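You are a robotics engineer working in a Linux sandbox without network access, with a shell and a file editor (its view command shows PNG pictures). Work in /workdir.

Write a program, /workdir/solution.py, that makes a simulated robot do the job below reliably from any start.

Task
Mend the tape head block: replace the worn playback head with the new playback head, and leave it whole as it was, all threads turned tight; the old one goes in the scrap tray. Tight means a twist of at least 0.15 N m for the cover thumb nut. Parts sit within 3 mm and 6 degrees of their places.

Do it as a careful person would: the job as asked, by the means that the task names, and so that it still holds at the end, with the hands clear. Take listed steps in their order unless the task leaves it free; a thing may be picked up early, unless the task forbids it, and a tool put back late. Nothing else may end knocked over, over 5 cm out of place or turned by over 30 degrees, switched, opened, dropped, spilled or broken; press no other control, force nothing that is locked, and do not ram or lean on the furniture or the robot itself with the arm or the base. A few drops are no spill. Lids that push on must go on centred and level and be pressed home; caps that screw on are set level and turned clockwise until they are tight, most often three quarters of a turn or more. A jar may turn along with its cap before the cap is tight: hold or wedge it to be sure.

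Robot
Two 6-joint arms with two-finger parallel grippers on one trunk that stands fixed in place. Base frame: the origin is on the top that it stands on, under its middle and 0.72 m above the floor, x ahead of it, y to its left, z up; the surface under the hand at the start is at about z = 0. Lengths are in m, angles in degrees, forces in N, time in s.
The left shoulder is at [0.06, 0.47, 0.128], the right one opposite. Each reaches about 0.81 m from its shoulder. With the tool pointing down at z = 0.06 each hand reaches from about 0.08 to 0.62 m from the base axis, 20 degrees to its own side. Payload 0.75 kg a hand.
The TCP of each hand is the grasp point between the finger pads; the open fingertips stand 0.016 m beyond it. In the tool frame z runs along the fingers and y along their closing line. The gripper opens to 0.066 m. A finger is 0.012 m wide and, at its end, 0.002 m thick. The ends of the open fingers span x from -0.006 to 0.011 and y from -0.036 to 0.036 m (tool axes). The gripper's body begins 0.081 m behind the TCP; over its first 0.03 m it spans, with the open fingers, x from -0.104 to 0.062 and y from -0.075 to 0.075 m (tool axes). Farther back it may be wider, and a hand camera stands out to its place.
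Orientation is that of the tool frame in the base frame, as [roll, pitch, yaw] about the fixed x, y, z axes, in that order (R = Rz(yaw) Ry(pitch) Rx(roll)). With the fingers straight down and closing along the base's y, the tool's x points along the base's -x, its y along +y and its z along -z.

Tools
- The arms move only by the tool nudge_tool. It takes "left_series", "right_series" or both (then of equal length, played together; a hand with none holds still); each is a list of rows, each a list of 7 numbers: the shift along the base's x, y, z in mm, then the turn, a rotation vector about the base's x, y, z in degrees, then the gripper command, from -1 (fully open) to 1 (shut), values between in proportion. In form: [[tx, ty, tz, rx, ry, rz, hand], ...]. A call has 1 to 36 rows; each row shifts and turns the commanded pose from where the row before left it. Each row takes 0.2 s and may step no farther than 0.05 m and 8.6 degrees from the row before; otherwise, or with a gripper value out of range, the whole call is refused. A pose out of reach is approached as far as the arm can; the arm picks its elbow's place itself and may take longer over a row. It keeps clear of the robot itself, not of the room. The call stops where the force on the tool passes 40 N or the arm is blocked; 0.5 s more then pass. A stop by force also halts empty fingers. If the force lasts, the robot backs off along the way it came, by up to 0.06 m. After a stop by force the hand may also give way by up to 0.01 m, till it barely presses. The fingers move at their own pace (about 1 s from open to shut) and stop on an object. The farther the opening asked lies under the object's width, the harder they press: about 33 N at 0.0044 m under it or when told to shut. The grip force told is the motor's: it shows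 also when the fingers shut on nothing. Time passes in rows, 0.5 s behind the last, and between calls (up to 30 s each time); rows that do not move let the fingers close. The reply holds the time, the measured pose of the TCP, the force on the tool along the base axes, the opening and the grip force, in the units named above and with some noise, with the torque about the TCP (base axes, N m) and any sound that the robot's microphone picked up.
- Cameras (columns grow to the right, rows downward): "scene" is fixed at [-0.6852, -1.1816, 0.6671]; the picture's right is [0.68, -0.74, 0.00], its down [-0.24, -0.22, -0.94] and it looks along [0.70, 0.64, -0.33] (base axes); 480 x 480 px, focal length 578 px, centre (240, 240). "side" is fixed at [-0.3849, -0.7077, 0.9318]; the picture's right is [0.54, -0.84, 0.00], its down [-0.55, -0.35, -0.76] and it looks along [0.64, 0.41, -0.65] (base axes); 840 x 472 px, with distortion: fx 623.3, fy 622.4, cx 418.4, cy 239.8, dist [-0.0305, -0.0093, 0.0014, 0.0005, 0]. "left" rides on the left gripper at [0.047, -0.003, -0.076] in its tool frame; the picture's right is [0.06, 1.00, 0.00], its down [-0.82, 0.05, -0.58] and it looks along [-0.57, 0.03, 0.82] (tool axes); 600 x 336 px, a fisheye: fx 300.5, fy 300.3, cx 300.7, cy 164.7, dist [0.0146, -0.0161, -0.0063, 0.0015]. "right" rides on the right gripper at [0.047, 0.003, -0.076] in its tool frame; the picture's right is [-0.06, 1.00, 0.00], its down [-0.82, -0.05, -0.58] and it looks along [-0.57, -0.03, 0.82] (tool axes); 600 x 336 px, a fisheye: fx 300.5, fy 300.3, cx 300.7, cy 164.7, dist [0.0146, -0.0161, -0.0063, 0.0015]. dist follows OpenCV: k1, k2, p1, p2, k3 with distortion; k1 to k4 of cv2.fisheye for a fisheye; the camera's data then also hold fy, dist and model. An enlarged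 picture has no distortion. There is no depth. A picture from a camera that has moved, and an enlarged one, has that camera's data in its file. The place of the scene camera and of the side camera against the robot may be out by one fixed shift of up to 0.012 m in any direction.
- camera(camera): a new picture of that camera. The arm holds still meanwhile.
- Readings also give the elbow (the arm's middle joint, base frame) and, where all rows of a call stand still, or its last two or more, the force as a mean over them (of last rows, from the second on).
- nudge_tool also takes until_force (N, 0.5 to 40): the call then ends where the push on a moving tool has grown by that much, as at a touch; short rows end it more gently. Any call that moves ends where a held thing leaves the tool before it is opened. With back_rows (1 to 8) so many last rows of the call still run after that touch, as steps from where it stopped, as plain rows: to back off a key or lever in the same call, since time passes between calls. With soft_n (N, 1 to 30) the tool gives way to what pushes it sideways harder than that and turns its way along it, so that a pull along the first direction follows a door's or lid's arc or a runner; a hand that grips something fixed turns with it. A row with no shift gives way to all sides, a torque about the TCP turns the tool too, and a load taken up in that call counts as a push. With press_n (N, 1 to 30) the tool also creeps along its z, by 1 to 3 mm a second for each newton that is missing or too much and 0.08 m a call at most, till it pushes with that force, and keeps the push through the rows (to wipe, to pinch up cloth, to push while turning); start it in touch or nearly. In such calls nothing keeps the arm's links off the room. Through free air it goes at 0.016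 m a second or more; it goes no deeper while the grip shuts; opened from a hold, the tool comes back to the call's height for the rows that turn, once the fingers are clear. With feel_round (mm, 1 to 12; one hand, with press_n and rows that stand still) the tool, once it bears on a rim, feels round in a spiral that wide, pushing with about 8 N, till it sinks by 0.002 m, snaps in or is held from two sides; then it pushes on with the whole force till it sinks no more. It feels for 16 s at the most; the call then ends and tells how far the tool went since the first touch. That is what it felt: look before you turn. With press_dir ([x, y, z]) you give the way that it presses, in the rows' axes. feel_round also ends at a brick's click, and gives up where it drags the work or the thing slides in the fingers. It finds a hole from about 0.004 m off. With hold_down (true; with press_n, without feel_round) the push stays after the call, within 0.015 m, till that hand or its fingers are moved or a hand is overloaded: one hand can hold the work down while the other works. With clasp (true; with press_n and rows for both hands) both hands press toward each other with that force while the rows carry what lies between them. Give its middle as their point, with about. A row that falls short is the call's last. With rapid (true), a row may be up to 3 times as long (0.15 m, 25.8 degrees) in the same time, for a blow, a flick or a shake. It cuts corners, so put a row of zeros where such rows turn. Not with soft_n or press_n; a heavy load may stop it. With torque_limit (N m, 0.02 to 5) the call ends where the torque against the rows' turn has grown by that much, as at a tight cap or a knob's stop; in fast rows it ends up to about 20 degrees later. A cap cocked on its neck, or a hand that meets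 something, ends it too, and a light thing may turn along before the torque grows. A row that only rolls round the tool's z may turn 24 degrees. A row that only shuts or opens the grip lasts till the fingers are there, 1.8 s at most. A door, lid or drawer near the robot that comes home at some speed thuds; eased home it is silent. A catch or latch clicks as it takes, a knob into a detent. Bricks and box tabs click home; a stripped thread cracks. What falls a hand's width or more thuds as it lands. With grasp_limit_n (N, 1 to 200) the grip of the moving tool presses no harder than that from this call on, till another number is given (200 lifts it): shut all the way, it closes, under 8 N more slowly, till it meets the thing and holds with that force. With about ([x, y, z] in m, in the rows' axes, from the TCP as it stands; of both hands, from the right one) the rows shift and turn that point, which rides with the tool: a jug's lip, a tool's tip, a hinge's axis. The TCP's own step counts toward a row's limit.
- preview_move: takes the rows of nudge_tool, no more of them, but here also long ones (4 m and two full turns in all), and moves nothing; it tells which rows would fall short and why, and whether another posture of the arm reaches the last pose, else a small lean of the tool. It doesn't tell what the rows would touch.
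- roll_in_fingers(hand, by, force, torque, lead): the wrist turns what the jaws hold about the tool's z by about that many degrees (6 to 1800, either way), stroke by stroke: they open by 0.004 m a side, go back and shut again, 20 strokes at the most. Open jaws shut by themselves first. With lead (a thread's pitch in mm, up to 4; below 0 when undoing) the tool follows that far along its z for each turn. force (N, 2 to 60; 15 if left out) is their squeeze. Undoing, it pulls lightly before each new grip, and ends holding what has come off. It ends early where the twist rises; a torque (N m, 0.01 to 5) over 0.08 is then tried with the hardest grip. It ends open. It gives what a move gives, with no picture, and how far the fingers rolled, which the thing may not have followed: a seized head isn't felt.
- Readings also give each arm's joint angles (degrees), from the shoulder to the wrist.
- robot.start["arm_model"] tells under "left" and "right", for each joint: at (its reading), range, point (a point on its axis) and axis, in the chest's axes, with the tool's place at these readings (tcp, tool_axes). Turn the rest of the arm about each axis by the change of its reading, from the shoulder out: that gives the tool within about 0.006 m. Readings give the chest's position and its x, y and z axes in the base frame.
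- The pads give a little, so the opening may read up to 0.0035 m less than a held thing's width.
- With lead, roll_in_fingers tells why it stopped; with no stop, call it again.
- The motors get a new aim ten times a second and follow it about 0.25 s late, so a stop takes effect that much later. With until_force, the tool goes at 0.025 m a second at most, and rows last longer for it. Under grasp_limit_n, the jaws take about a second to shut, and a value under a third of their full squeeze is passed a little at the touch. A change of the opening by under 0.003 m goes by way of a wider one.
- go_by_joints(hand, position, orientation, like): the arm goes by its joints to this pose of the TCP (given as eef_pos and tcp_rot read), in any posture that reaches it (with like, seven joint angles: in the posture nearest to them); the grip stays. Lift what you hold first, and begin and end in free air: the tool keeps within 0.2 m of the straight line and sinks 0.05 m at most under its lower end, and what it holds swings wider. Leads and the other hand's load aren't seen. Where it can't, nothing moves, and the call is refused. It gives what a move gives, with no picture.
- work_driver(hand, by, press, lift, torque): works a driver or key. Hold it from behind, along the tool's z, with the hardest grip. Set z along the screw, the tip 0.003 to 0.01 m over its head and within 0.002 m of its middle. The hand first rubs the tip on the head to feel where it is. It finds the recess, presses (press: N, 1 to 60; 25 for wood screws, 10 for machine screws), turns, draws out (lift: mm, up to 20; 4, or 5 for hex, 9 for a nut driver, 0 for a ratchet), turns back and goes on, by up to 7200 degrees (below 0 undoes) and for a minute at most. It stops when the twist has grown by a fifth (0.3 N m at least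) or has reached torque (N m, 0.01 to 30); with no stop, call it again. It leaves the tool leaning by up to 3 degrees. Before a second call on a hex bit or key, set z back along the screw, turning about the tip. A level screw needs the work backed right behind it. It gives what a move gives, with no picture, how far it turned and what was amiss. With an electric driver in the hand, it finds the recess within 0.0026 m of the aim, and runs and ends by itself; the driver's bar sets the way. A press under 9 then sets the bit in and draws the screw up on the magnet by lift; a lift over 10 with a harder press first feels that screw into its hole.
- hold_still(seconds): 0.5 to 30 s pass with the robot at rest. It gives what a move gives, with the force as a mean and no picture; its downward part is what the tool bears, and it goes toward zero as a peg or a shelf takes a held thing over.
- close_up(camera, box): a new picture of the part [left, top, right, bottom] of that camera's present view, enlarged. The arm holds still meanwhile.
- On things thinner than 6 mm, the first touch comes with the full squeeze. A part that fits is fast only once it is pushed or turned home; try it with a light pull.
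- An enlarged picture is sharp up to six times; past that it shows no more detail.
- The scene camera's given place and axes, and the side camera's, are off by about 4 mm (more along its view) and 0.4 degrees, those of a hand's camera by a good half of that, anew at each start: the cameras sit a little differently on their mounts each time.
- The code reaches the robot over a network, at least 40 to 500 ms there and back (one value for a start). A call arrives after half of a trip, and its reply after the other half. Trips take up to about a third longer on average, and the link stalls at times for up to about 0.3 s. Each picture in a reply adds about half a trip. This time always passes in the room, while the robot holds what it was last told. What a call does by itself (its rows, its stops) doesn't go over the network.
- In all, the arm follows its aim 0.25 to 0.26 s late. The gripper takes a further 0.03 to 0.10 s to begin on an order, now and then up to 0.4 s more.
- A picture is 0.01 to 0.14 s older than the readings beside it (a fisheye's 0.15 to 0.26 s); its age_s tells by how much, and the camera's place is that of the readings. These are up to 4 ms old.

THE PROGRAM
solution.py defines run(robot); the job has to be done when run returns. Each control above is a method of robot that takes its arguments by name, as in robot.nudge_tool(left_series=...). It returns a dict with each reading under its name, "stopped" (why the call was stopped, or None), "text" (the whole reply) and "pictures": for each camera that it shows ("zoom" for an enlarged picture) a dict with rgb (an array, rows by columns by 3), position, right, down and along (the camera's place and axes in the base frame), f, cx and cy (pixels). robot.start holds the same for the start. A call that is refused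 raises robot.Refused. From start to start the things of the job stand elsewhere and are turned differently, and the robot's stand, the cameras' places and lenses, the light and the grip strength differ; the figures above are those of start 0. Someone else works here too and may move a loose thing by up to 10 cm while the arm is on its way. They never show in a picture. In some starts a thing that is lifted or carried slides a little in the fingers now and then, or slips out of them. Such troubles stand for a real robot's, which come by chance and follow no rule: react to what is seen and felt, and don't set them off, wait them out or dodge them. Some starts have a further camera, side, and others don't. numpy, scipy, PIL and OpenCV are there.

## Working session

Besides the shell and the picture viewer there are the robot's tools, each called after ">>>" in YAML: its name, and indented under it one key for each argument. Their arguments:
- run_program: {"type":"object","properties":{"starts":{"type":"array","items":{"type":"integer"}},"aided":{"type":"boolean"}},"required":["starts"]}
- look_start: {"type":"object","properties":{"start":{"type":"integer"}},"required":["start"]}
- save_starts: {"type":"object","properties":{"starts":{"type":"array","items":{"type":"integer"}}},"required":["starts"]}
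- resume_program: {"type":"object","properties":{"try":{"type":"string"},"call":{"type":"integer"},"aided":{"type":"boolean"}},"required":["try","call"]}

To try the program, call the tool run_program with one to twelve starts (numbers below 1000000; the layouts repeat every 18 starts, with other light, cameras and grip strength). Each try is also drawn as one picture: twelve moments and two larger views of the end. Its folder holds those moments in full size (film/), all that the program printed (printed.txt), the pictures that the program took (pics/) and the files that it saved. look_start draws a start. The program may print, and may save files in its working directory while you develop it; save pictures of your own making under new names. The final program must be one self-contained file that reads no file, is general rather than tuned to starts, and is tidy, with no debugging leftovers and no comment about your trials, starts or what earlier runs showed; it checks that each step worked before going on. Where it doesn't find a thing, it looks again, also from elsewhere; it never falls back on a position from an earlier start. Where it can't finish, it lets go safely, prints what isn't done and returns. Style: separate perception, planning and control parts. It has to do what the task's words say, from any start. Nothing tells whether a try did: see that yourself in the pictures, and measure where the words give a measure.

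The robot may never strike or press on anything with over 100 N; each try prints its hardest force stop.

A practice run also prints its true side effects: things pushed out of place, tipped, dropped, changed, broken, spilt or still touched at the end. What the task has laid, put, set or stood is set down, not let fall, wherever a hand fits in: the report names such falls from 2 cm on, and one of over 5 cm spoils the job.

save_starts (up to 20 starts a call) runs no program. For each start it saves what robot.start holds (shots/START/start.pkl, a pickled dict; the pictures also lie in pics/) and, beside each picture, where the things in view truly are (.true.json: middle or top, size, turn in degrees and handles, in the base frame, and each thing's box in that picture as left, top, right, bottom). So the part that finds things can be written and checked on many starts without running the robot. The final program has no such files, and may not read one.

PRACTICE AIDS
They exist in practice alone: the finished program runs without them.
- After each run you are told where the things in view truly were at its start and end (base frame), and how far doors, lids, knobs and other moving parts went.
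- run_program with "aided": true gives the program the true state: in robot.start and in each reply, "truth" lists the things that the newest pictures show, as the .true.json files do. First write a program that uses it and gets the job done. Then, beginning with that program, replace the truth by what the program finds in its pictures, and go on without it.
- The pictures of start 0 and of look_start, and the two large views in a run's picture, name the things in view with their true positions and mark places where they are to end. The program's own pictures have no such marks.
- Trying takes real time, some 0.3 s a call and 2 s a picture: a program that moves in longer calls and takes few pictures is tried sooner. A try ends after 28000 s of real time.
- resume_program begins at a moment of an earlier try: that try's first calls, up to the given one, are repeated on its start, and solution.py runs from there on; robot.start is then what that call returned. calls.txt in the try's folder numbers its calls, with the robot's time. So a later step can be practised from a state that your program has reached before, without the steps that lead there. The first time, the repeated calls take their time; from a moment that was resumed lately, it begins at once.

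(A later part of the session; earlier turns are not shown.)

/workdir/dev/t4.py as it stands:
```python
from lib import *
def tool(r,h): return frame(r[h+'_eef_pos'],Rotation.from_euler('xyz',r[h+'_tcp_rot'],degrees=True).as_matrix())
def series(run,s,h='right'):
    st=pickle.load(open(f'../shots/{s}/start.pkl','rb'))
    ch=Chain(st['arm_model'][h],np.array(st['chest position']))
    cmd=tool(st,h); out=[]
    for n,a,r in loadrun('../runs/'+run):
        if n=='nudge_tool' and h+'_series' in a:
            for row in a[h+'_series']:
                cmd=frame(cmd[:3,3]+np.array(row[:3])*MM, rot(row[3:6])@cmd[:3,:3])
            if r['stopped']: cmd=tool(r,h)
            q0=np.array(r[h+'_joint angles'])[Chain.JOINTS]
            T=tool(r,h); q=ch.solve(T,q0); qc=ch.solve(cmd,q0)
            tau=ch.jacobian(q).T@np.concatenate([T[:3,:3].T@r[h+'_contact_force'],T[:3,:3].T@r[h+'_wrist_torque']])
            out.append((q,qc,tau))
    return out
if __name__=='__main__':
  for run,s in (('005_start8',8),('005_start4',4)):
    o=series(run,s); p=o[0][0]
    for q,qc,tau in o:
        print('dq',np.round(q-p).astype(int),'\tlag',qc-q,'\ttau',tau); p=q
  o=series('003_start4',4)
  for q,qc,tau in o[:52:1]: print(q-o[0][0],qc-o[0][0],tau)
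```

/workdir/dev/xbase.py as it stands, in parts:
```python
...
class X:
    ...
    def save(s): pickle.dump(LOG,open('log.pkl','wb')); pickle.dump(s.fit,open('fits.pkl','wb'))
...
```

```bash
cd /workdir; cat solution.py | tail -90; ls runs; ls runs/014_start4 runs/014_start4/pics | head -80; cat shots/4/pics/*scene*.true.json 2>/dev/null | head -c 5000; ls shots/4 shots/4/pics
```

```text
        print(f"#{len(LOG)} {tag} t={l['time']} inblock={T[:3,3]*1000} tilt={np.degrees(T[:2,2])} lag={a.chain.solve(a.aim,a.angles)-a.angles} F={l[h+'_contact_force']} T={l[h+'_wrist_torque']} gap={l[h+'_finger_gap']} gf={l[h+'_grasp_force']} stop={l['stopped'] and l['stopped'][:60]}")
    def travel(s,a,T,z=0.14): a.swing(route(a.limb,a.angles,a.solve(T),z))
    def park(s,a):
        q=a.solve(hand_pose([0.26,0.45*(1 if a.side=='left' else -1),0.30],0)); m=q.copy(); m[[0,5]]=a.angles[[0,5]]
        a.swing(joint_track(a.limb,a.angles,m)+joint_track(a.limb,m,q))
    def view(s,a,box=(100,0,500,336)):
        v=View(s.link.call('close_up',camera=a.side,box=list(box))['pictures']['zoom'])
        v.blocked=finger_mask(v,inv(s.w[a.limb.mount]),a.gap)
        s.fit.append(dict(n=len(LOG),side=a.side,cam=a.pose@s.w[a.limb.mount],mount=s.w[a.limb.mount],gap=a.gap,parts=dict(s.parts),block=s.w['block']))
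        return v
    def fingers(s,a,v):
        L=a.limb; b=v.blocked; v.blocked=b*False
        g,C=s.w.expect(L.sight_of_fingers); f=search(v,finger_shape(a.gap),g,C*2+spread(0.3,0.02)); v.blocked=b
        s.w.learn(L.sight_of_fingers,f.pose,f.covariance+spread(0.2,0.05)); print('fingers',round(f.support,2),s.w[L.mount][:3,3]*1000)
    def shape(s):
        S=plate_shape()
        if s.parts['cover']: S.add(cover_shape(),frame((0,0,0.058)))
        if s.parts['shield']: S.add(shield_shape(),frame((PLAY*MM,0,0.017)))
        for k in (0,1):
            if s.parts[f'nut{k}']: S.add(nut_shape(),frame((STUDS[k]*MM,0,0.062)))
        return S
    def block(s,a,v=None,loose=0.3):
        L=a.limb; h=a.side; v=v or s.view(a); q=a.angles
        if s.seen[h] is not None: s.w.loosen(L.joints,np.diag(np.r_[np.radians(0.008)**2*np.abs(q-s.seen[h]),0,0]))
        s.seen[h]=q; s.w.loosen('block',spread((loose,loose,0),(0,0,loose/3)))
        m=L.sight_of('block',q); g,C=s.w.expect(m)
        f=search(v,s.shape(),g,C*2+spread(1,0.3)); e=untwist(inv(g)@f.pose)
        if f.support>0.5: s.w.learn(m,f.pose,f.covariance+spread(0.1,0.03))
        s.fit[-1].update(fit=f.pose,cam=a.pose@s.w[a.limb.mount],block=s.w['block'])
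        print(f'#{len(LOG)} block sup={f.support:.2f} n={f.count:.0f} innov={e[:3]*1000} {np.degrees(e[3:])} -> {s.w["block"][:3,3]*1000} {yaw_of(s.w["block"]):.1f}')
        return f
    def at(s,x,y,z,heading=90,lean=0): return s.w['block']@hand_pose(np.array([x,y,z])*MM,heading,lean)
    def tr(s,*names):
        for t in LOG[-1][2]['truth']:
            if t['name'] in names: print('   ',t['name'],apply(inv(s.w['block']),t['centre'])*1000,wrap(t['yaw']-yaw_of(s.w['block'])))
    def settle(s,a,T,**k):
        n=len(LOG); ok=a.settle(T,**k); e=untwist(inv(a.pose)@T); print('   settle',ok,len(LOG)-n,e[:3]*1000,np.degrees(e[3:]),'leads',a.leads.ravel())
    def begin(s,a):
        pl=[t for t in s.start['truth'] if t['name']=='head block plate'][0]
        s.w.declare('block',flat(*pl['centre'][:2],0,pl['yaw']),spread((4,4,0.3),(0.05,0.05,1.5)))
        for b in s.arms.values():
            if b is not a: s.park(b)
        s.travel(a,s.at(0,45,170),0.22); v=s.view(a); s.fingers(a,v); s.block(a,v)
        s.travel(a,s.at(50,35,140,130)); s.block(a)
    def put(s,a,xy,z,heading,gap):
        T=hand_pose([*xy,z*MM],heading); s.travel(a,raised(T,0.012))
        r=a.touch(raised(T,-0.008)); print('put',r,a.pose[:3,3]*1000,s.link.readings[a.side+'_contact_force'])
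        a.set_fingers(gap*MM); a.slide(raised(a.pose,0.06),0.015)
class Replay:
    """plays back the first n logged replies, then goes on with the robot"""
    def __init__(s,robot,run,n,start):
        import glob
        from PIL import Image
        s.r=robot; s.Refused=robot.Refused; s.start=pickle.load(open(f'/workdir/shots/{start}/start.pkl','rb'))
        s.log=pickle.load(open(f'/workdir/runs/{run}/log.pkl','rb'))[:n]
        s.start['truth']=s.log[0][2]['truth'] if 'truth' not in s.start else s.start['truth']
        files=sorted((f for f in glob.glob(f'/workdir/runs/{run}/pics/*.png') if '/000_' not in f),key=lambda f:int(f.split('/')[-1].split('_')[0]))
        for name,a,r in s.log:
            for p in r.get('pictures',{}).values(): p['rgb']=np.array(Image.open(files.pop(0)).convert('RGB'))
    def __getattr__(s,name):
        def f(**k):
            if s.log:
                n,a,r=s.log.pop(0); assert n==name,(n,name); return r
            return getattr(s.r,name)(**k)
        return f
SP={4:((0.21,-0.29),(0.25,-0.27),(0.13,-0.15),(0.36,-0.19),(0.29,-0.235))}
def run(robot):
    sp=SP[4]; st=pickle.load(open('/workdir/shots/4/start.pkl','rb')); live=robot.start; robot.start=st
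    x=X(robot); a=x.arms['right']; log=pickle.load(open('/workdir/runs/013_start4/log.pkl','rb'))
    x.link.readings=[r for n,k,r in log if 'time' in r][-1]; x.parts.update(nut0=0,nut1=0,cover=0)
    x.w.values,x.w.slots,x.w.covariance=pickle.load(open('/workdir/dev/w013.pkl','rb')); a.opening=0
    try:
        x.put(a,sp[2],23,78,36); x.view(a)
        for p in ((48,20,130,90),(48,20,130,200),(48,0,130,0),(70,20,110,90)):
            x.travel(a,x.at(*p),0.13); x.block(a)
        a.opening=0.039; x.travel(a,x.at(48,0,80,90),0.11); x.block(a); x.settle(a,x.at(48,0,78,90)); a.slide(x.at(48,0,61,90)); x.show(a,'shield'); x.view(a)
        a.set_fingers(0); x.show(a,'grip'); x.view(a); a.slide(raised(a.pose,0.05),4*MM); x.show(a,'up'); x.view(a); x.tr('hum shield','worn playback head'); x.parts['shield']=0
        x.put(a,sp[3],44,0,42); x.view(a)
        for p in ((48,20,110,90),(48,20,110,200),(48,0,110,0)):
            x.travel(a,x.at(*p),0.12); x.block(a)
        a.opening=0.030; x.travel(a,x.at(48,0,74,90),0.11); x.block(a); x.settle(a,x.at(48,0,72,90)); a.slide(x.at(48,0,55,90)); x.show(a,'head'); x.view(a)
        a.set_fingers(0); x.show(a,'grip'); x.view(a); T=a.pose
        for i in range(1,5): a.slide(raised(T,i*5*MM)); x.show(a,'up')
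        x.view(a); x.tr('worn playback head','head block plate')
        x.put(a,sp[4],36,0,40); x.view(a)
        for p in ((48,20,110,90),(48,5,80,90),(48,20,110,200),(48,0,110,0)):
            x.travel(a,x.at(*p),0.12); x.block(a)
        for hd in (-60,30,120,190):
            x.travel(a,hand_pose([*sp[3],0.09],hd),0.10); x.view(a)
    finally: x.save()
002_start0
003_start4
004_start11
004_start16
004_start3
004_start4
004_start9
005_start4
005_start8
006_start5
007_start4
008_start4
009_start4
010_start4
011_start4
012_start4
013_start4
014_start4
runs/014_start4:
calls.txt
film
film.png
fits.pkl
log.pkl
pics
printed.txt
solution.py

runs/014_start4/pics:
124_zoom.json
124_zoom.png
131_zoom.json
131_zoom.png
135_zoom.json
135_zoom.png
137_zoom.json
137_zoom.png
139_zoom.json
139_zoom.png
141_zoom.json
141_zoom.png
144_zoom.json
144_zoom.png
150_zoom.json
150_zoom.png
152_zoom.json
152_zoom.png
154_zoom.json
154_zoom.png
161_zoom.json
161_zoom.png
164_zoom.json
164_zoom.png
166_zoom.json
166_zoom.png
168_zoom.json
168_zoom.png
170_zoom.json
170_zoom.png
175_zoom.json
175_zoom.png
177_zoom.json
177_zoom.png
182_zoom.json
182_zoom.png
188_zoom.json
188_zoom.png
191_zoom.json
191_zoom.png
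193_zoom.json
193_zoom.png
196_zoom.json
196_zoom.png
198_zoom.json
198_zoom.png
200_zoom.json
200_zoom.png
202_zoom.json
202_zoom.png
204_zoom.json
204_zoom.png
206_zoom.json
206_zoom.png
{"time_s": 0.0, "things": [{"name": "head block plate", "centre": [0.248, -0.1, 0.037], "size": [0.21, 0.12, 0.074], "yaw": -102.0, "tilt": 0, "foot_top_z": [0.0, 0.074], "box": [159, 283, 250, 331]}, {"name": "tape guide", "centre": [0.224, -0.013, 0.032], "size": [0.019, 0.019, 0.022], "yaw": -102.0, "tilt": 0, "foot_top_z": [0.021, 0.043], "box": [166, 287, 175, 298]}, {"name": "tape guide", "centre": [0.191, -0.17, 0.032], "size": [0.019, 0.019, 0.022], "yaw": -102.0, "tilt": 0, "foot_top_z": [0.021, 0.043], "box": [207, 308, 216, 320]}, {"name": "hum shield", "centre": [0.238, -0.147, 0.037], "size": [0.031, 0.031, 0.039], "yaw": -102.0, "tilt": 0, "foot_top_z": [0.017, 0.056], "box": [207, 297, 224, 314]}, {"name": "head cover", "centre": [0.248, -0.1, 0.067], "size": [0.2, 0.048, 0.018], "yaw": -102.0, "tilt": 0, "foot_top_z": [0.058, 0.076], "box": [171, 272, 238, 304]}, {"name": "erase head", "centre": [0.258, -0.053, 0.035], "size": [0.022, 0.022, 0.032], "yaw": -102.0, "tilt": 0, "foot_top_z": [0.019, 0.051], "box": [187, 287, 198, 295]}, {"name": "record head", "centre": [0.248, -0.1, 0.035], "size": [0.022, 0.022, 0.032], "yaw": -102.0, "tilt": 0, "foot_top_z": [0.019, 0.051], "box": [199, 293, 207, 302]}, {"name": "playback head", "centre": [0.371, -0.088, 0.016], "size": [0.022, 0.022, 0.032], "yaw": 86.0, "tilt": 0, "foot_top_z": [0.0, 0.032], "box": [224, 278, 234, 291]}, {"name": "cover thumb nut", "centre": [0.266, -0.013, 0.069], "size": [0.022, 0.022, 0.015], "yaw": -102.0, "tilt": 0, "foot_top_z": [0.062, 0.077], "box": [177, 269, 186, 277]}, {"name": "cover thumb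 nut", "centre": [0.23, -0.186, 0.069], "size": [0.022, 0.022, 0.015], "yaw": -102.0, "tilt": 0, "foot_top_z": [0.062, 0.077], "box": [222, 290, 232, 299]}, {"name": "worn playback head", "centre": [0.238, -0.147, 0.035], "size": [0.022, 0.022, 0.032], "yaw": -102.0, "tilt": 0, "foot_top_z": [0.019, 0.051], "box": [211, 299, 215, 308]}, {"name": "scrap", "top": [0.266, 0.114, 0.004], "size": [0.124, 0.104], "yaw": -85.0}, {"name": "scrap tray", "centre": [0.266, 0.114, 0.011], "size": [0.13, 0.11, 0.022], "yaw": -85.0, "tilt": 0, "foot_top_z": [0.0, 0.022], "box": [115, 267, 177, 298]}, {"name": "head block leaflet", "centre": [0.559, -0.466, 0.133], "size": [0.42, 0.193, 0.265], "yaw": -104.0, "tilt": 0, "foot_top_z": [0.0, 0.265], "box": [312, 186, 480, 346]}, {"name": "spare head board", "centre": [0.344, -0.298, 0.009], "size": [0.09, 0.09, 0.018], "yaw": -85.0, "tilt": 0, "foot_top_z": [0.0, 0.018], "box": [268, 302, 286, 319]}]}shots/4:
pics
start.pkl

shots/4/pics:
000_left.json
000_left.png
000_left.true.json
000_right.json
000_right.png
000_right.true.json
000_scene.json
000_scene.png
000_scene.true.json
000_side.json
000_side.png
000_side.true.json
```

```bash
cd /workdir; cat dev/mont.py; cat dev/bundle.py; P=runs/014_start4/pics; python dev/mont.py /tmp/m1.png 3 600 $P/164_zoom.png $P/166_zoom.png $P/168_zoom.png $P/170_zoom.png $P/177_zoom.png $P/182_zoom.png;  python dev/mont.py /tmp/m2.png 3 600 $P/188_zoom.png $P/191_zoom.png $P/193_zoom.png $P/196_zoom.png $P/198_zoom.png $P/154_zoom.png
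```

```text
import sys
from PIL import Image, ImageDraw
def mont(files, out, cols=2, w=None):
    ims=[Image.open(f).convert('RGB') for f in files]
    if w: ims=[i.resize((w,int(i.height*w/i.width)),Image.LANCZOS) for i in ims]
    W=max(i.width for i in ims);H=max(i.height for i in ims)
    rows=(len(ims)+cols-1)//cols
    M=Image.new('RGB',(W*cols,H*rows))
    for k,i in enumerate(ims):
        ImageDraw.Draw(i).text((3,3),'/'.join(files[k].split('/')[-3::2]),fill=(255,255,0))
        M.paste(i,((k%cols)*W,(k//cols)*H))
    M.save(out)
if __name__=='__main__':
    mont(sys.argv[4:],sys.argv[1],int(sys.argv[2]),int(sys.argv[3]) or None)
from lib import *
from scipy.spatial import cKDTree
def darkmask(v):
    v.blocked=cv2.dilate((cv2.morphologyEx((v.rgb.max(2)<35).astype(np.uint8),cv2.MORPH_OPEN,np.ones((25,25)))),np.ones((9,9)))>0
def bundle(build,P,free,obs,tols=(3,2,1.5,1.2,1,1),sig=2.0):
    """obs: list of [view, pose, screens, (build kwargs)]"""
    P=dict(P); P0=dict(P)
    for tol in tols:
        cache={}
        H=np.eye(len(free))/sig**2; b=np.array([(P0[k]-P[k])/sig**2 for k in free]); sup=[]; stats={}
        for o in obs:
            key=o[3] if len(o)>3 else ()
            if key not in cache:
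                S=build(P,*key); D=[]
                for k in free:
                    for e in (0.003,-0.003):
                        Q=dict(P); Q[k]+=e; E=build(Q,*key).edges
                        if E.shape==S.edges.shape: break
                    D.append((E[:,:3]-S.edges[:,:3])/e if E.shape==S.edges.shape else 0*S.edges[:,:3])
                cache[key]=(S,np.array(D),cKDTree(S.edges[:,:6]))
            S,D,tree=cache[key]
            f=refine(o[0],S,o[1],spread(10,5),o[2],(tol,tol)); o[1]=f.pose; sup.append(f.support)
            t=Trace(o[0],S,o[1],o[2]); off,tr=t.match(tol)
            idx=tree.query(t.edges[:,:6])[1]
            Jp=np.einsum('knj,nj->nk',D[:,idx],t.slopes[:,:3])
            w=tr*t.weights/(1+(off/tol)**2)/(4*tol**2)
            A=t.slopes.T@(t.slopes*w[:,None])+np.linalg.inv(spread(10,5)); Bm=t.slopes.T@(Jp*w[:,None])
            H+=Jp.T@(Jp*w[:,None])-Bm.T@np.linalg.solve(A,Bm)
            b+=Jp.T@(w*off)-Bm.T@np.linalg.solve(A,t.slopes.T@(w*off))
            for k in np.unique(t.edges[:,14]):
                m=t.edges[:,14]==k; stats.setdefault(S.tags[int(k)],[]).append(np.column_stack([tr[m],off[m]]))
        d=np.linalg.solve(H,b)
        for k,e in zip(free,d): P[k]+=e
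    sd=np.sqrt(np.diag(np.linalg.inv(H)))
    print('support',np.round(np.mean(sup),3), ' '.join(f'{k}={P[k]:.2f}({s:.2f})' for k,s in zip(free,sd)))
    print('; '.join(f"{k}: n={len(np.vstack(v))} tr={np.vstack(v)[:,0].mean():.2f} rms={np.sqrt(np.average(np.vstack(v)[:,1]**2,weights=np.vstack(v)[:,0]+1e-9)):.2f}" for k,v in stats.items()))
    return P
```

View /tmp/m1.png

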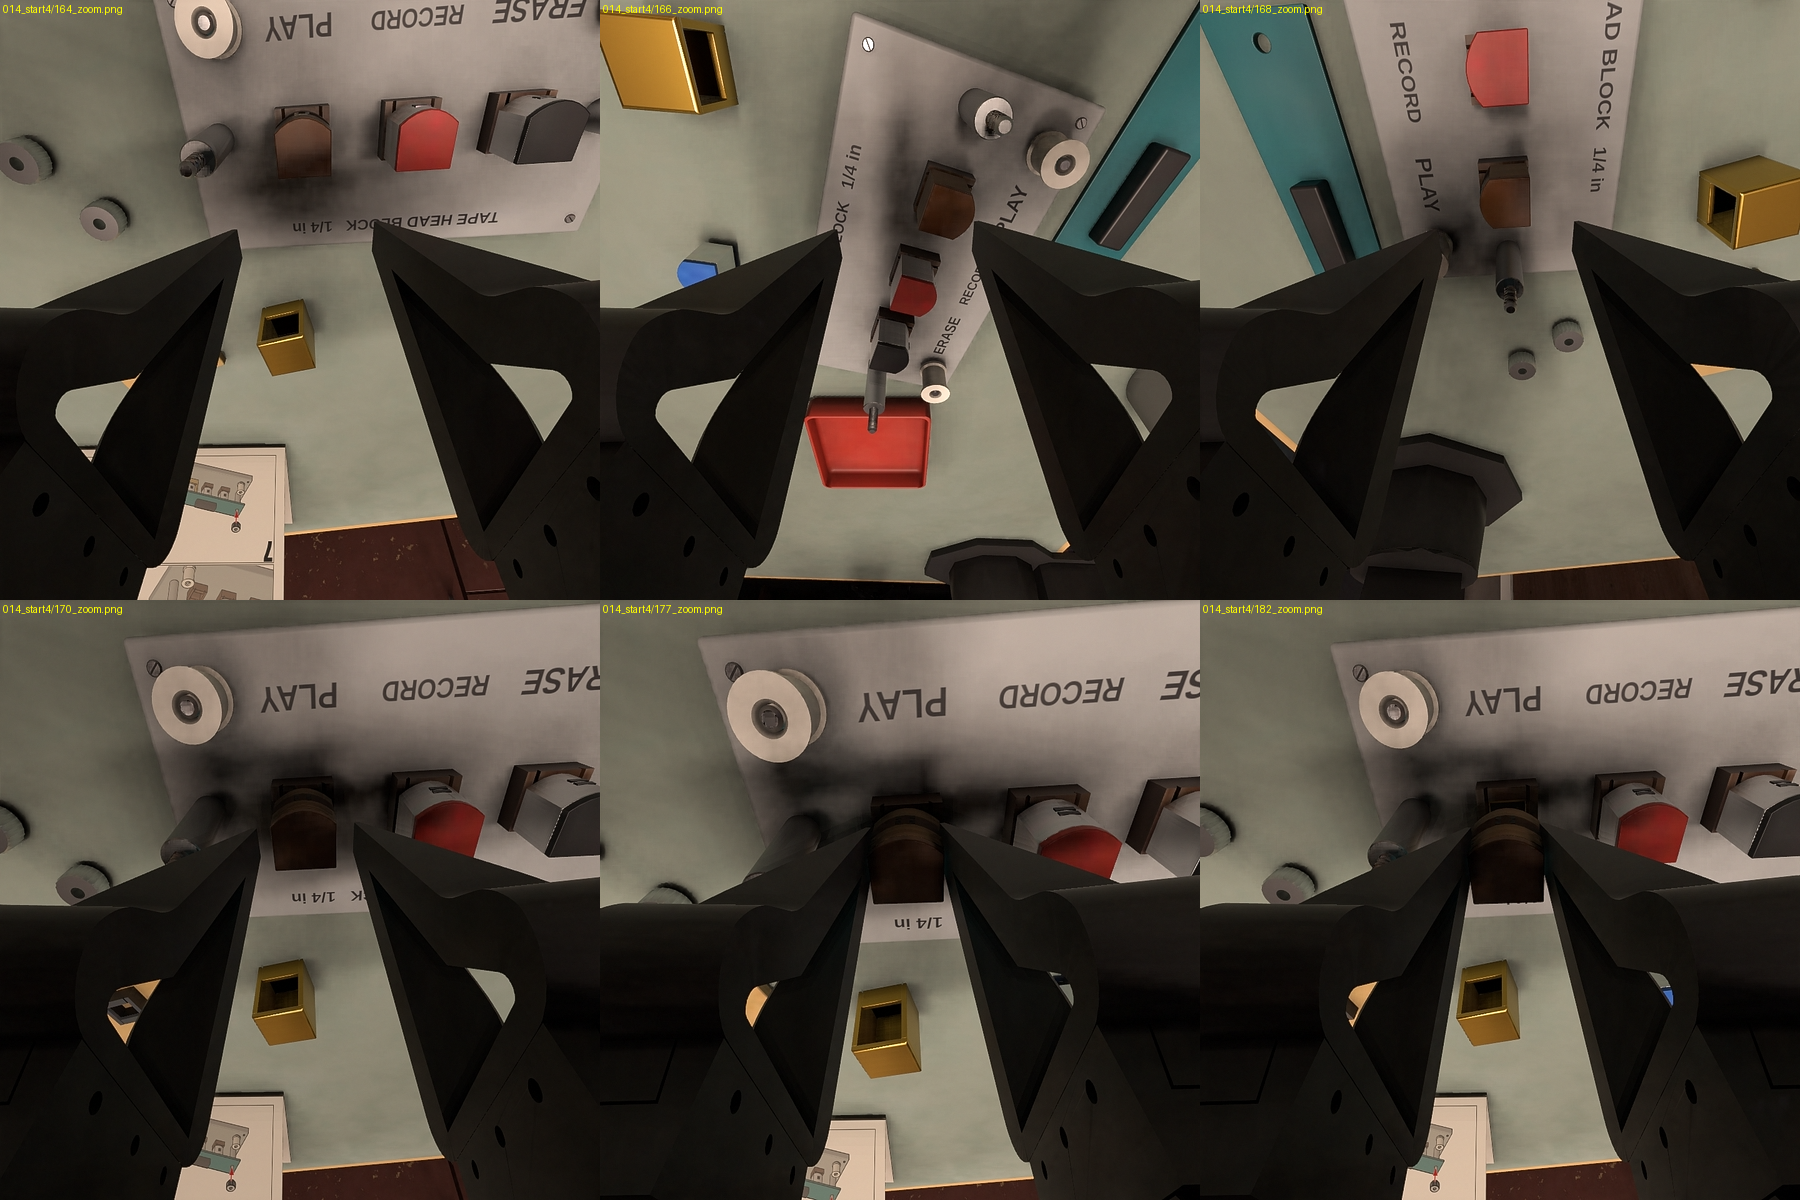

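View /tmp/m2.png

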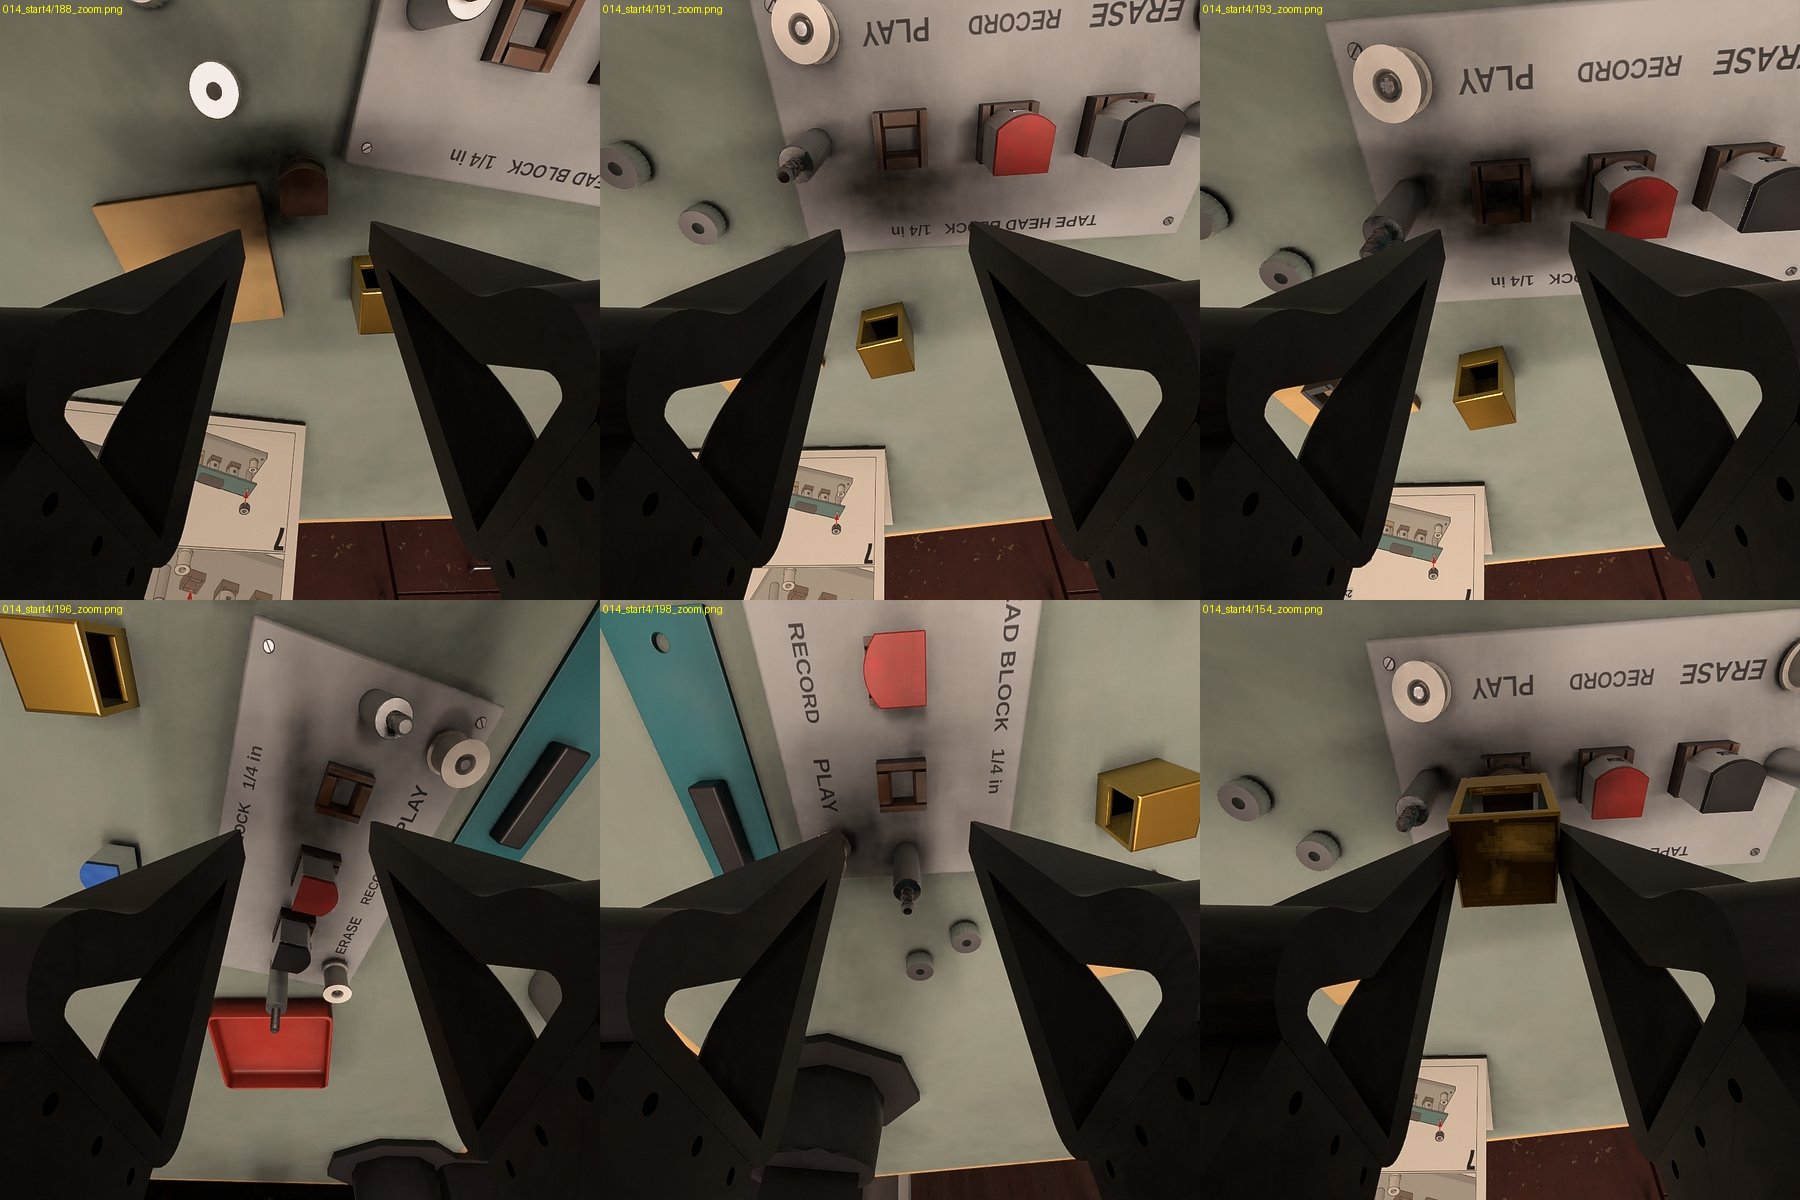

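```bash
cd /workdir; cat > dev/crop.py <<'E'
import sys
from PIL import Image, ImageDraw
import numpy as np
# crop.py out cols size gamma  file:x:y:half ...
out,cols,size,g=sys.argv[1],int(sys.argv[2]),int(sys.argv[3]),float(sys.argv[4]); ims=[]
for a in sys.argv[5:]:
    f,x,y,h=a.split(':'); x,y,h=int(x),int(y),int(h)
    i=Image.open(f).convert('RGB').crop((x-h,y-h,x+h,y+h)).resize((size,size),Image.BICUBIC)
    i=Image.fromarray((255*(np.array(i)/255.)**g).astype(np.uint8)); ImageDraw.Draw(i).text((3,3),a[-32:],fill=(255,255,0)); ims.append(i)
M=Image.new('RGB',(size*cols,size*((len(ims)+cols-1)//cols)))
for k,i in enumerate(ims): M.paste(i,(k%cols*size,k//cols*size))
M.save(out)
E
P=runs/014_start4/pics; python dev/crop.py /tmp/c1.png 3 500 0.6 $P/191_zoom.png:300:140:50 $P/196_zoom.png:345:190:50 $P/198_zoom.png:300:185:50 $P/191_zoom.png:420:140:60 $P/198_zoom.png:300:70:60 $P/193_zoom.png:425:190:60; python - <<'E'
import pickle
f=pickle.load(open('/workdir/runs/014_start4/fits.pkl','rb')); print(len(f)); 
for e in f: print(e['n'],e['parts'],'fit' in e,e['gap'])
E
```

```text
26
7 {'nut0': 0, 'nut1': 0, 'cover': 0, 'shield': 1} False 0.0363
10 {'nut0': 0, 'nut1': 0, 'cover': 0, 'shield': 1} True 0.0363
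12 {'nut0': 0, 'nut1': 0, 'cover': 0, 'shield': 1} True 0.0363
14 {'nut0': 0, 'nut1': 0, 'cover': 0, 'shield': 1} True 0.0363
16 {'nut0': 0, 'nut1': 0, 'cover': 0, 'shield': 1} True 0.0363
18 {'nut0': 0, 'nut1': 0, 'cover': 0, 'shield': 1} True 0.0394
24 {'nut0': 0, 'nut1': 0, 'cover': 0, 'shield': 1} False 0.0394
26 {'nut0': 0, 'nut1': 0, 'cover': 0, 'shield': 1} False 0.03
28 {'nut0': 0, 'nut1': 0, 'cover': 0, 'shield': 1} False 0.03
34 {'nut0': 0, 'nut1': 0, 'cover': 0, 'shield': 0} False 0.0421
37 {'nut0': 0, 'nut1': 0, 'cover': 0, 'shield': 0} True 0.0421
39 {'nut0': 0, 'nut1': 0, 'cover': 0, 'shield': 0} True 0.0421
41 {'nut0': 0, 'nut1': 0, 'cover': 0, 'shield': 0} True 0.0421
43 {'nut0': 0, 'nut1': 0, 'cover': 0, 'shield': 0} True 0.0297
47 {'nut0': 0, 'nut1': 0, 'cover': 0, 'shield': 0} False 0.0297
49 {'nut0': 0, 'nut1': 0, 'cover': 0, 'shield': 0} False 0.0214
54 {'nut0': 0, 'nut1': 0, 'cover': 0, 'shield': 0} False 0.0213
60 {'nut0': 0, 'nut1': 0, 'cover': 0, 'shield': 0} False 0.04
63 {'nut0': 0, 'nut1': 0, 'cover': 0, 'shield': 0} True 0.04
65 {'nut0': 0, 'nut1': 0, 'cover': 0, 'shield': 0} True 0.04
67 {'nut0': 0, 'nut1': 0, 'cover': 0, 'shield': 0} True 0.04
69 {'nut0': 0, 'nut1': 0, 'cover': 0, 'shield': 0} True 0.04
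71 {'nut0': 0, 'nut1': 0, 'cover': 0, 'shield': 0} False 0.04
73 {'nut0': 0, 'nut1': 0, 'cover': 0, 'shield': 0} False 0.04
75 {'nut0': 0, 'nut1': 0, 'cover': 0, 'shield': 0} False 0.04
77 {'nut0': 0, 'nut1': 0, 'cover': 0, 'shield': 0} False 0.04
```

View /tmp/c1.png

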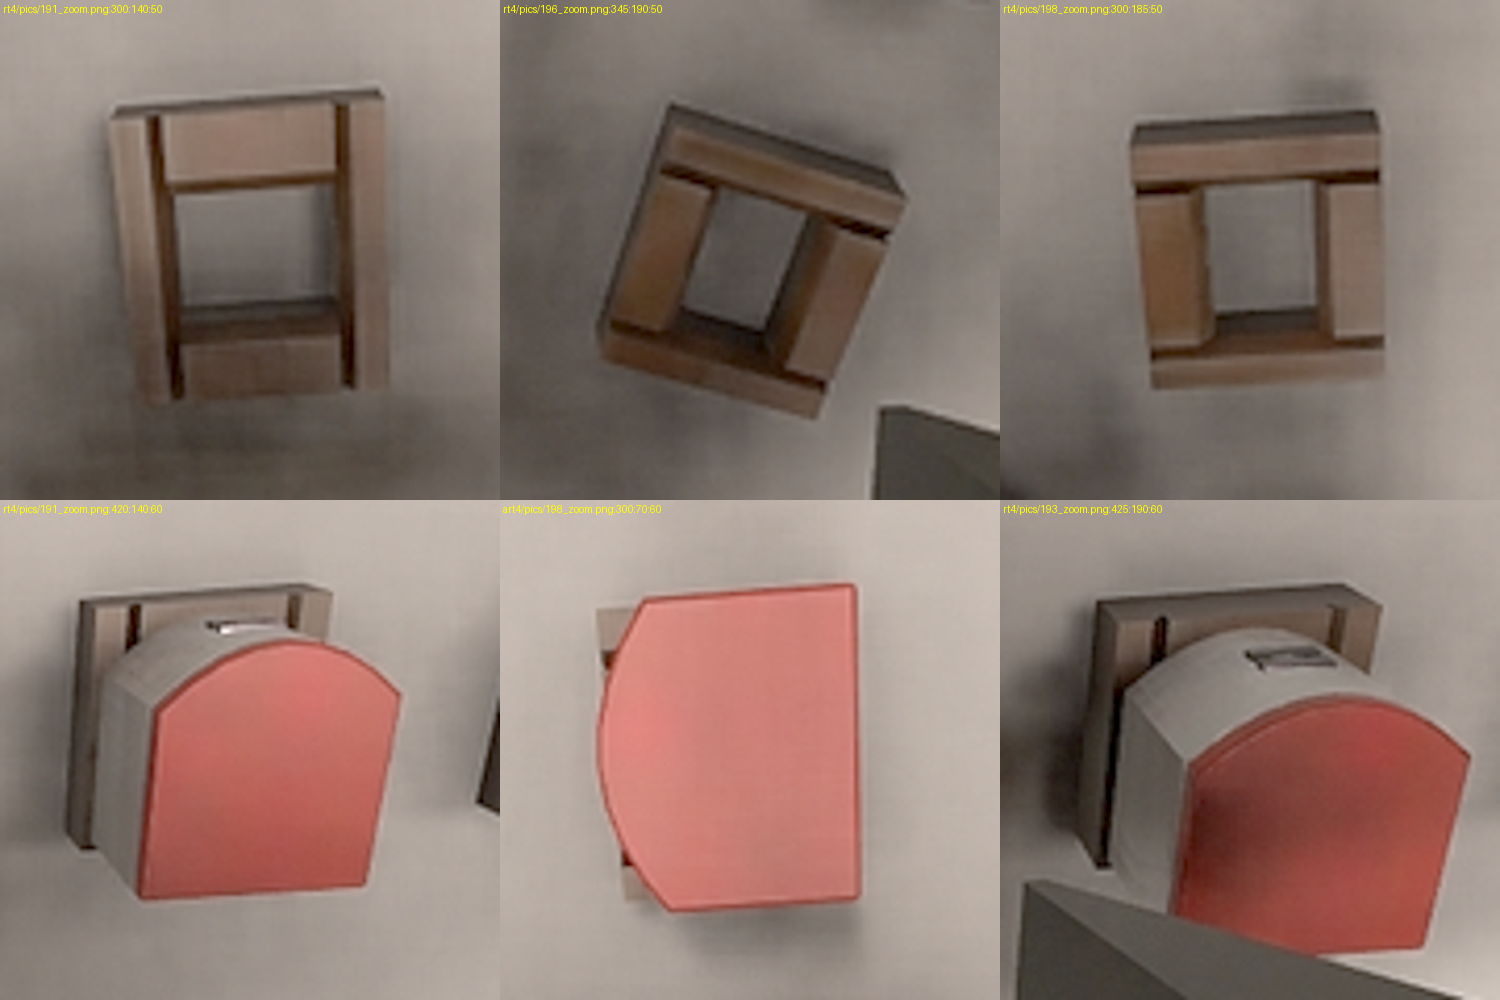

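```bash
cd /workdir; ls runs/004_start3 runs/004_start3/pics; cat runs/004_start3/solution.py | head -60; cat dev/t8.py dev/t7.py
```

```text
runs/004_start3:
calls.txt
film
film.png
log.pkl
pics
printed.txt
solution.py

runs/004_start3/pics:
000_left.json
000_left.png
000_right.json
000_right.png
000_scene.json
000_scene.png
000_side.json
000_side.png
006_zoom.json
006_zoom.png
007_zoom.json
007_zoom.png
012_right.json
012_right.png
013_zoom.json
013_zoom.png
017_right.json
017_right.png
018_zoom.json
018_zoom.png
021_right.json
021_right.png
022_zoom.json
022_zoom.png
026_right.json
026_right.png
027_zoom.json
027_zoom.png
import numpy as np, json, pickle, os
from scipy.spatial.transform import Rotation as Rot
LOG=[]
def Rrpy(r): return Rot.from_euler('xyz', r, degrees=True).as_matrix()
def down(yaw, pitch=0):
    # camera looks along heading yaw
    return Rot.from_euler('z', yaw, degrees=True).as_matrix() @ Rot.from_euler('y', -pitch, degrees=True).as_matrix() @ np.diag([-1.,1,-1])
class X:
    def __init__(s, robot):
        s.r=robot; s.last=robot.start; s.cmd={}; s.g={'left':-1,'right':-1}; s.n=0
        for h in ('left','right'): s.cmd[h]=s.pose(h)
    def pose(s,h): return np.array(s.last[h+'_eef_pos']), Rrpy(s.last[h+'_tcp_rot'])
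    def call(s,name,**k):
        r=getattr(s.r,name)(**k); s.n+=1
        if 'time' in r: s.last=r
        LOG.append((name,k,{a:(b if a!='pictures' else {c:{e:f for e,f in d.items() if e!='rgb'} for c,d in b.items()}) for a,b in r.items()}))
        return r
    def save(s): pickle.dump(LOG,open('log.pkl','wb'))
    def show(s,h,tag=''):
        l=s.last; p,R=s.pose(h); cp,cR=s.cmd[h]
        print(f"#{s.n} {tag} t={l['time']} p={np.round(p*1000,1)} e={np.round((p-cp)*1000,1)} er={np.round(Rot.from_matrix(R@cR.T).as_rotvec(degrees=True),1)} F={l[h+'_contact_force']} T={l[h+'_wrist_torque']} gap={l[h+'_finger_gap']} gf={l[h+'_grasp_force']} q={l[h+'_joint angles']} stop={l['stopped']}")
    def move(s,h,p,R=None,g=None,step=0.03,rstep=8,still=0,**k):
        cp,cR=s.cmd[h]
        if R is None: R=cR
        if g is not None: s.g[h]=g
        p=np.array(p,float)
        rv=Rot.from_matrix(R@cR.T).as_rotvec(degrees=True); d=p-cp
        n=int(max(1,np.ceil(np.linalg.norm(d)/step),np.ceil(np.linalg.norm(rv)/rstep)))
        rows=[list(d*1000/n)+list(rv/n)+[s.g[h]]]*n+[[0]*6+[s.g[h]]]*still
        while rows:
            r=s.call('nudge_tool',**{h+'_series':rows[:36]},**k); rows=rows[36:]
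        s.cmd[h]=(p,R)
        return r
    def truth(s,name):
        return [t for t in s.last['truth'] if t['name']==name]
    def park(s,h):
        sg=1 if h=='left' else -1
        p=s.cmd[h][0].copy(); p[2]=max(p[2],0.27); s.move(h,p)
        s.move(h,[0.26,0.45*sg,0.30],down(0),step=0.04)
def proj(pic,P):
    d=np.array(P)-pic['position']; z=d@pic['along']
    return np.array([pic['cx']+pic['f']*(d@pic['right'])/z, pic['cy']+pic['f']*(d@pic['down'])/z])
def run(robot):
    x=X(robot)
    hd=x.truth('playback head')[0]; c=np.array(hd['centre']); print(hd)
    pl=x.truth('head block plate')[0]; pc=np.array(pl['centre']); yaw=pl['yaw']
    h='right' if c[1]<0.05 else 'left'
    x.park('left'); x.park('right')
    for cam in ('side','scene'):
        u=proj(robot.start['pictures'][cam],c)
        x.call('close_up',camera=cam,box=[int(u[0]-40),int(u[1]-40),int(u[0]+40),int(u[1]+40)])
    sh=np.array([0.06,0.47 if h=='left' else -0.47]); rad=np.degrees(np.arctan2(*(c[:2]-sh)[::-1]))
    x.move(h,[c[0],c[1],0.22],down(rad))
    for a in (-135,-45,45,135):
        d=np.array([np.cos(np.radians(rad+a)),np.sin(np.radians(rad+a)),0])
        x.move(h,[c[0],c[1],0.13],down(rad+a)); 
        x.move(h,np.array([c[0],c[1],0.105])-0.05*d,down(rad+a),still=3); x.show(h)
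        x.call('camera',camera=h)
        x.call('close_up',camera=h,box=[230,70,370,210])
    x.save()
from lib import *
ims=[]
xs=np.arange(0.75,-0.15,-0.004); ys=np.arange(0.72,-0.72,-0.004)
G=np.stack(np.meshgrid(xs,ys,indexing='ij'),-1); G=np.concatenate([G,0*G[...,:1]],-1)
for s in range(18):
    st=pickle.load(open(f'../shots/{s}/start.pkl','rb'))
    v=View(st['pictures']['side']); px=v.project(apply(inv(v.pose),G)); im=v.sample(v.rgb,px); ok=v.shows(px,0)
    v2=View(st['pictures']['scene']); px=v2.project(apply(inv(v2.pose),G)); im2=v2.sample(v2.rgb,px)*v2.shows(px,0)[...,None]
    im=np.where(ok[...,None],im,im2).astype(np.uint8).copy()
    for y in (0.47,-0.47): cv2.circle(im,(int((0.72-y)/0.004),int((0.75-0.06)/0.004)),int(0.56/0.004),(255,255,0),1)
    cv2.putText(im,str(s),(3,14),0,0.5,(255,255,255),1)
    ims.append(im)
tile(ims,'m.png',5)
from bundle import *
from t4 import tool
from scipy.optimize import least_squares
for n,a,r in loadrun('../runs/006_start5'):
    if 'time' in r: last=r
    if n=='close_up' and a['box'][3]==336: v=View(getpic(r)); M=inv(tool(last,'right'))@v.pose
print(M[:3,3]*1000, M[:3,:3].T.round(4), rotvec(M))
np.set_printoptions(precision=4); print(M[:3,:3].T); np.set_printoptions(precision=2)
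obs={'A':[(66.1,-1,248,108),(66.1,1,677,84),(33.2,-1,354,102),(33.2,1,568,90),(23.1,-1,386,100),(23.1,1,535,92)],
'B':[(66.1,-1,265,162),(66.1,1,667,142),(33.2,-1,363,158),(33.2,1,564,148),(23.1,-1,393,156),(23.1,1,533,149)],
'C':[(66.1,-1,214,203),(66.1,1,721,178),(33.2,-1,331,198),(33.2,1,599,184),(23.1,-1,366,196),(23.1,1,562,185)],
'Ao':[(66.1,-1,240,109),(66.1,1,686,83),(33.2,-1,346,103),(33.2,1,577,89),(23.1,-1,378,101),(23.1,1,544,91)],
'D':[(33.2,-1,177,393),(33.2,1,770,369),(23.1,-1,242,390),(23.1,1,702,372),(0.2,-1,392,388),(0.2,1,534,378)],
'E':[(33.2,-1,215,700),(23.1,-1,268,700),(23.1,1,700,683),(0.2,-1,410,695),(0.2,1,552,680)],
'dip':[(33.2,-1,152,262),(33.2,1,773,232),(23.1,-1,218,259),(23.1,1,703,235),(0.2,-1,393,251),(0.2,1,526,243)],
'hump':[(33.2,-1,72,249),(33.2,1,865,209),(23.1,-1,157,246),(23.1,1,772,213),(0.2,-1,362,236),(0.2,1,551,225)],
}
for k,o in obs.items():
    def res(p):
        return np.concatenate([v.project(apply(inv(M),np.array([p[0],s*(g/2+p[1])+p[3],p[2]])*MM))-((np.array([u,w+200])+0.5)/1.5-0.5) for g,s,u,w in o])
    f=least_squares(res,[0,0,0,0]); print(k,f.x,np.abs(f.fun).max())
# lines: points on silhouettes
lines={'inner':[(66.1,-1,91,700),(66.1,-1,178,430),(66.1,1,900,664),(66.1,1,783,400),(33.2,-1,247,700),(33.2,1,715,700),(23.1,-1,300,700),(23.1,1,661,700),(0.2,-1,437,700),(0.2,1,526,700)],
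'outer':[(66.1,-1,0,186),(66.1,1,900,128),(33.2,-1,0,238),(33.2,1,900,178),(23.1,-1,48,240),(23.1,1,896,201),(0.2,-1,195,232),(0.2,1,733,206)]}
for k,o in lines.items():
    print(k)
    for g,s,u,w in o:
        d=M[:3,:3]@v.rays(((np.array([u,w+200])+0.5)/1.5-0.5))[0]; c=M[:3,3]*1000
        print(g,s,[ (lambda p:(round(p[0],1),round(s*p[1]-g/2,1),round(p[2],1)))(c+d*(x-c[0])/d[0]) for x in ((-10,-6,-3) if k=='inner' else (6,11,15))])
```

```bash
cd /workdir; python dev/mont.py /tmp/m1.png 4 400 runs/004_start{3,9,16}/pics/0{13,18,22,27}_zoom.png
```

```text
Traceback (most recent call last):
  File "/workdir/dev/mont.py", line 14, in <module>
    mont(sys.argv[4:],sys.argv[1],int(sys.argv[2]),int(sys.argv[3]) or None)
    ~~~~^^^^^^^^^^^^^^^^^^^^^^^^^^^^^^^^^^^^^^^^^^^^^^^^^^^^^^^^^^^^^^^^^^^^
  File "/workdir/dev/mont.py", line 4, in mont
    ims=[Image.open(f).convert('RGB') for f in files]
         ~~~~~~~~~~^^^
FileNotFoundError: [Errno 2] No such file or directory: 'runs/004_start16/pics/022_zoom.png'
```

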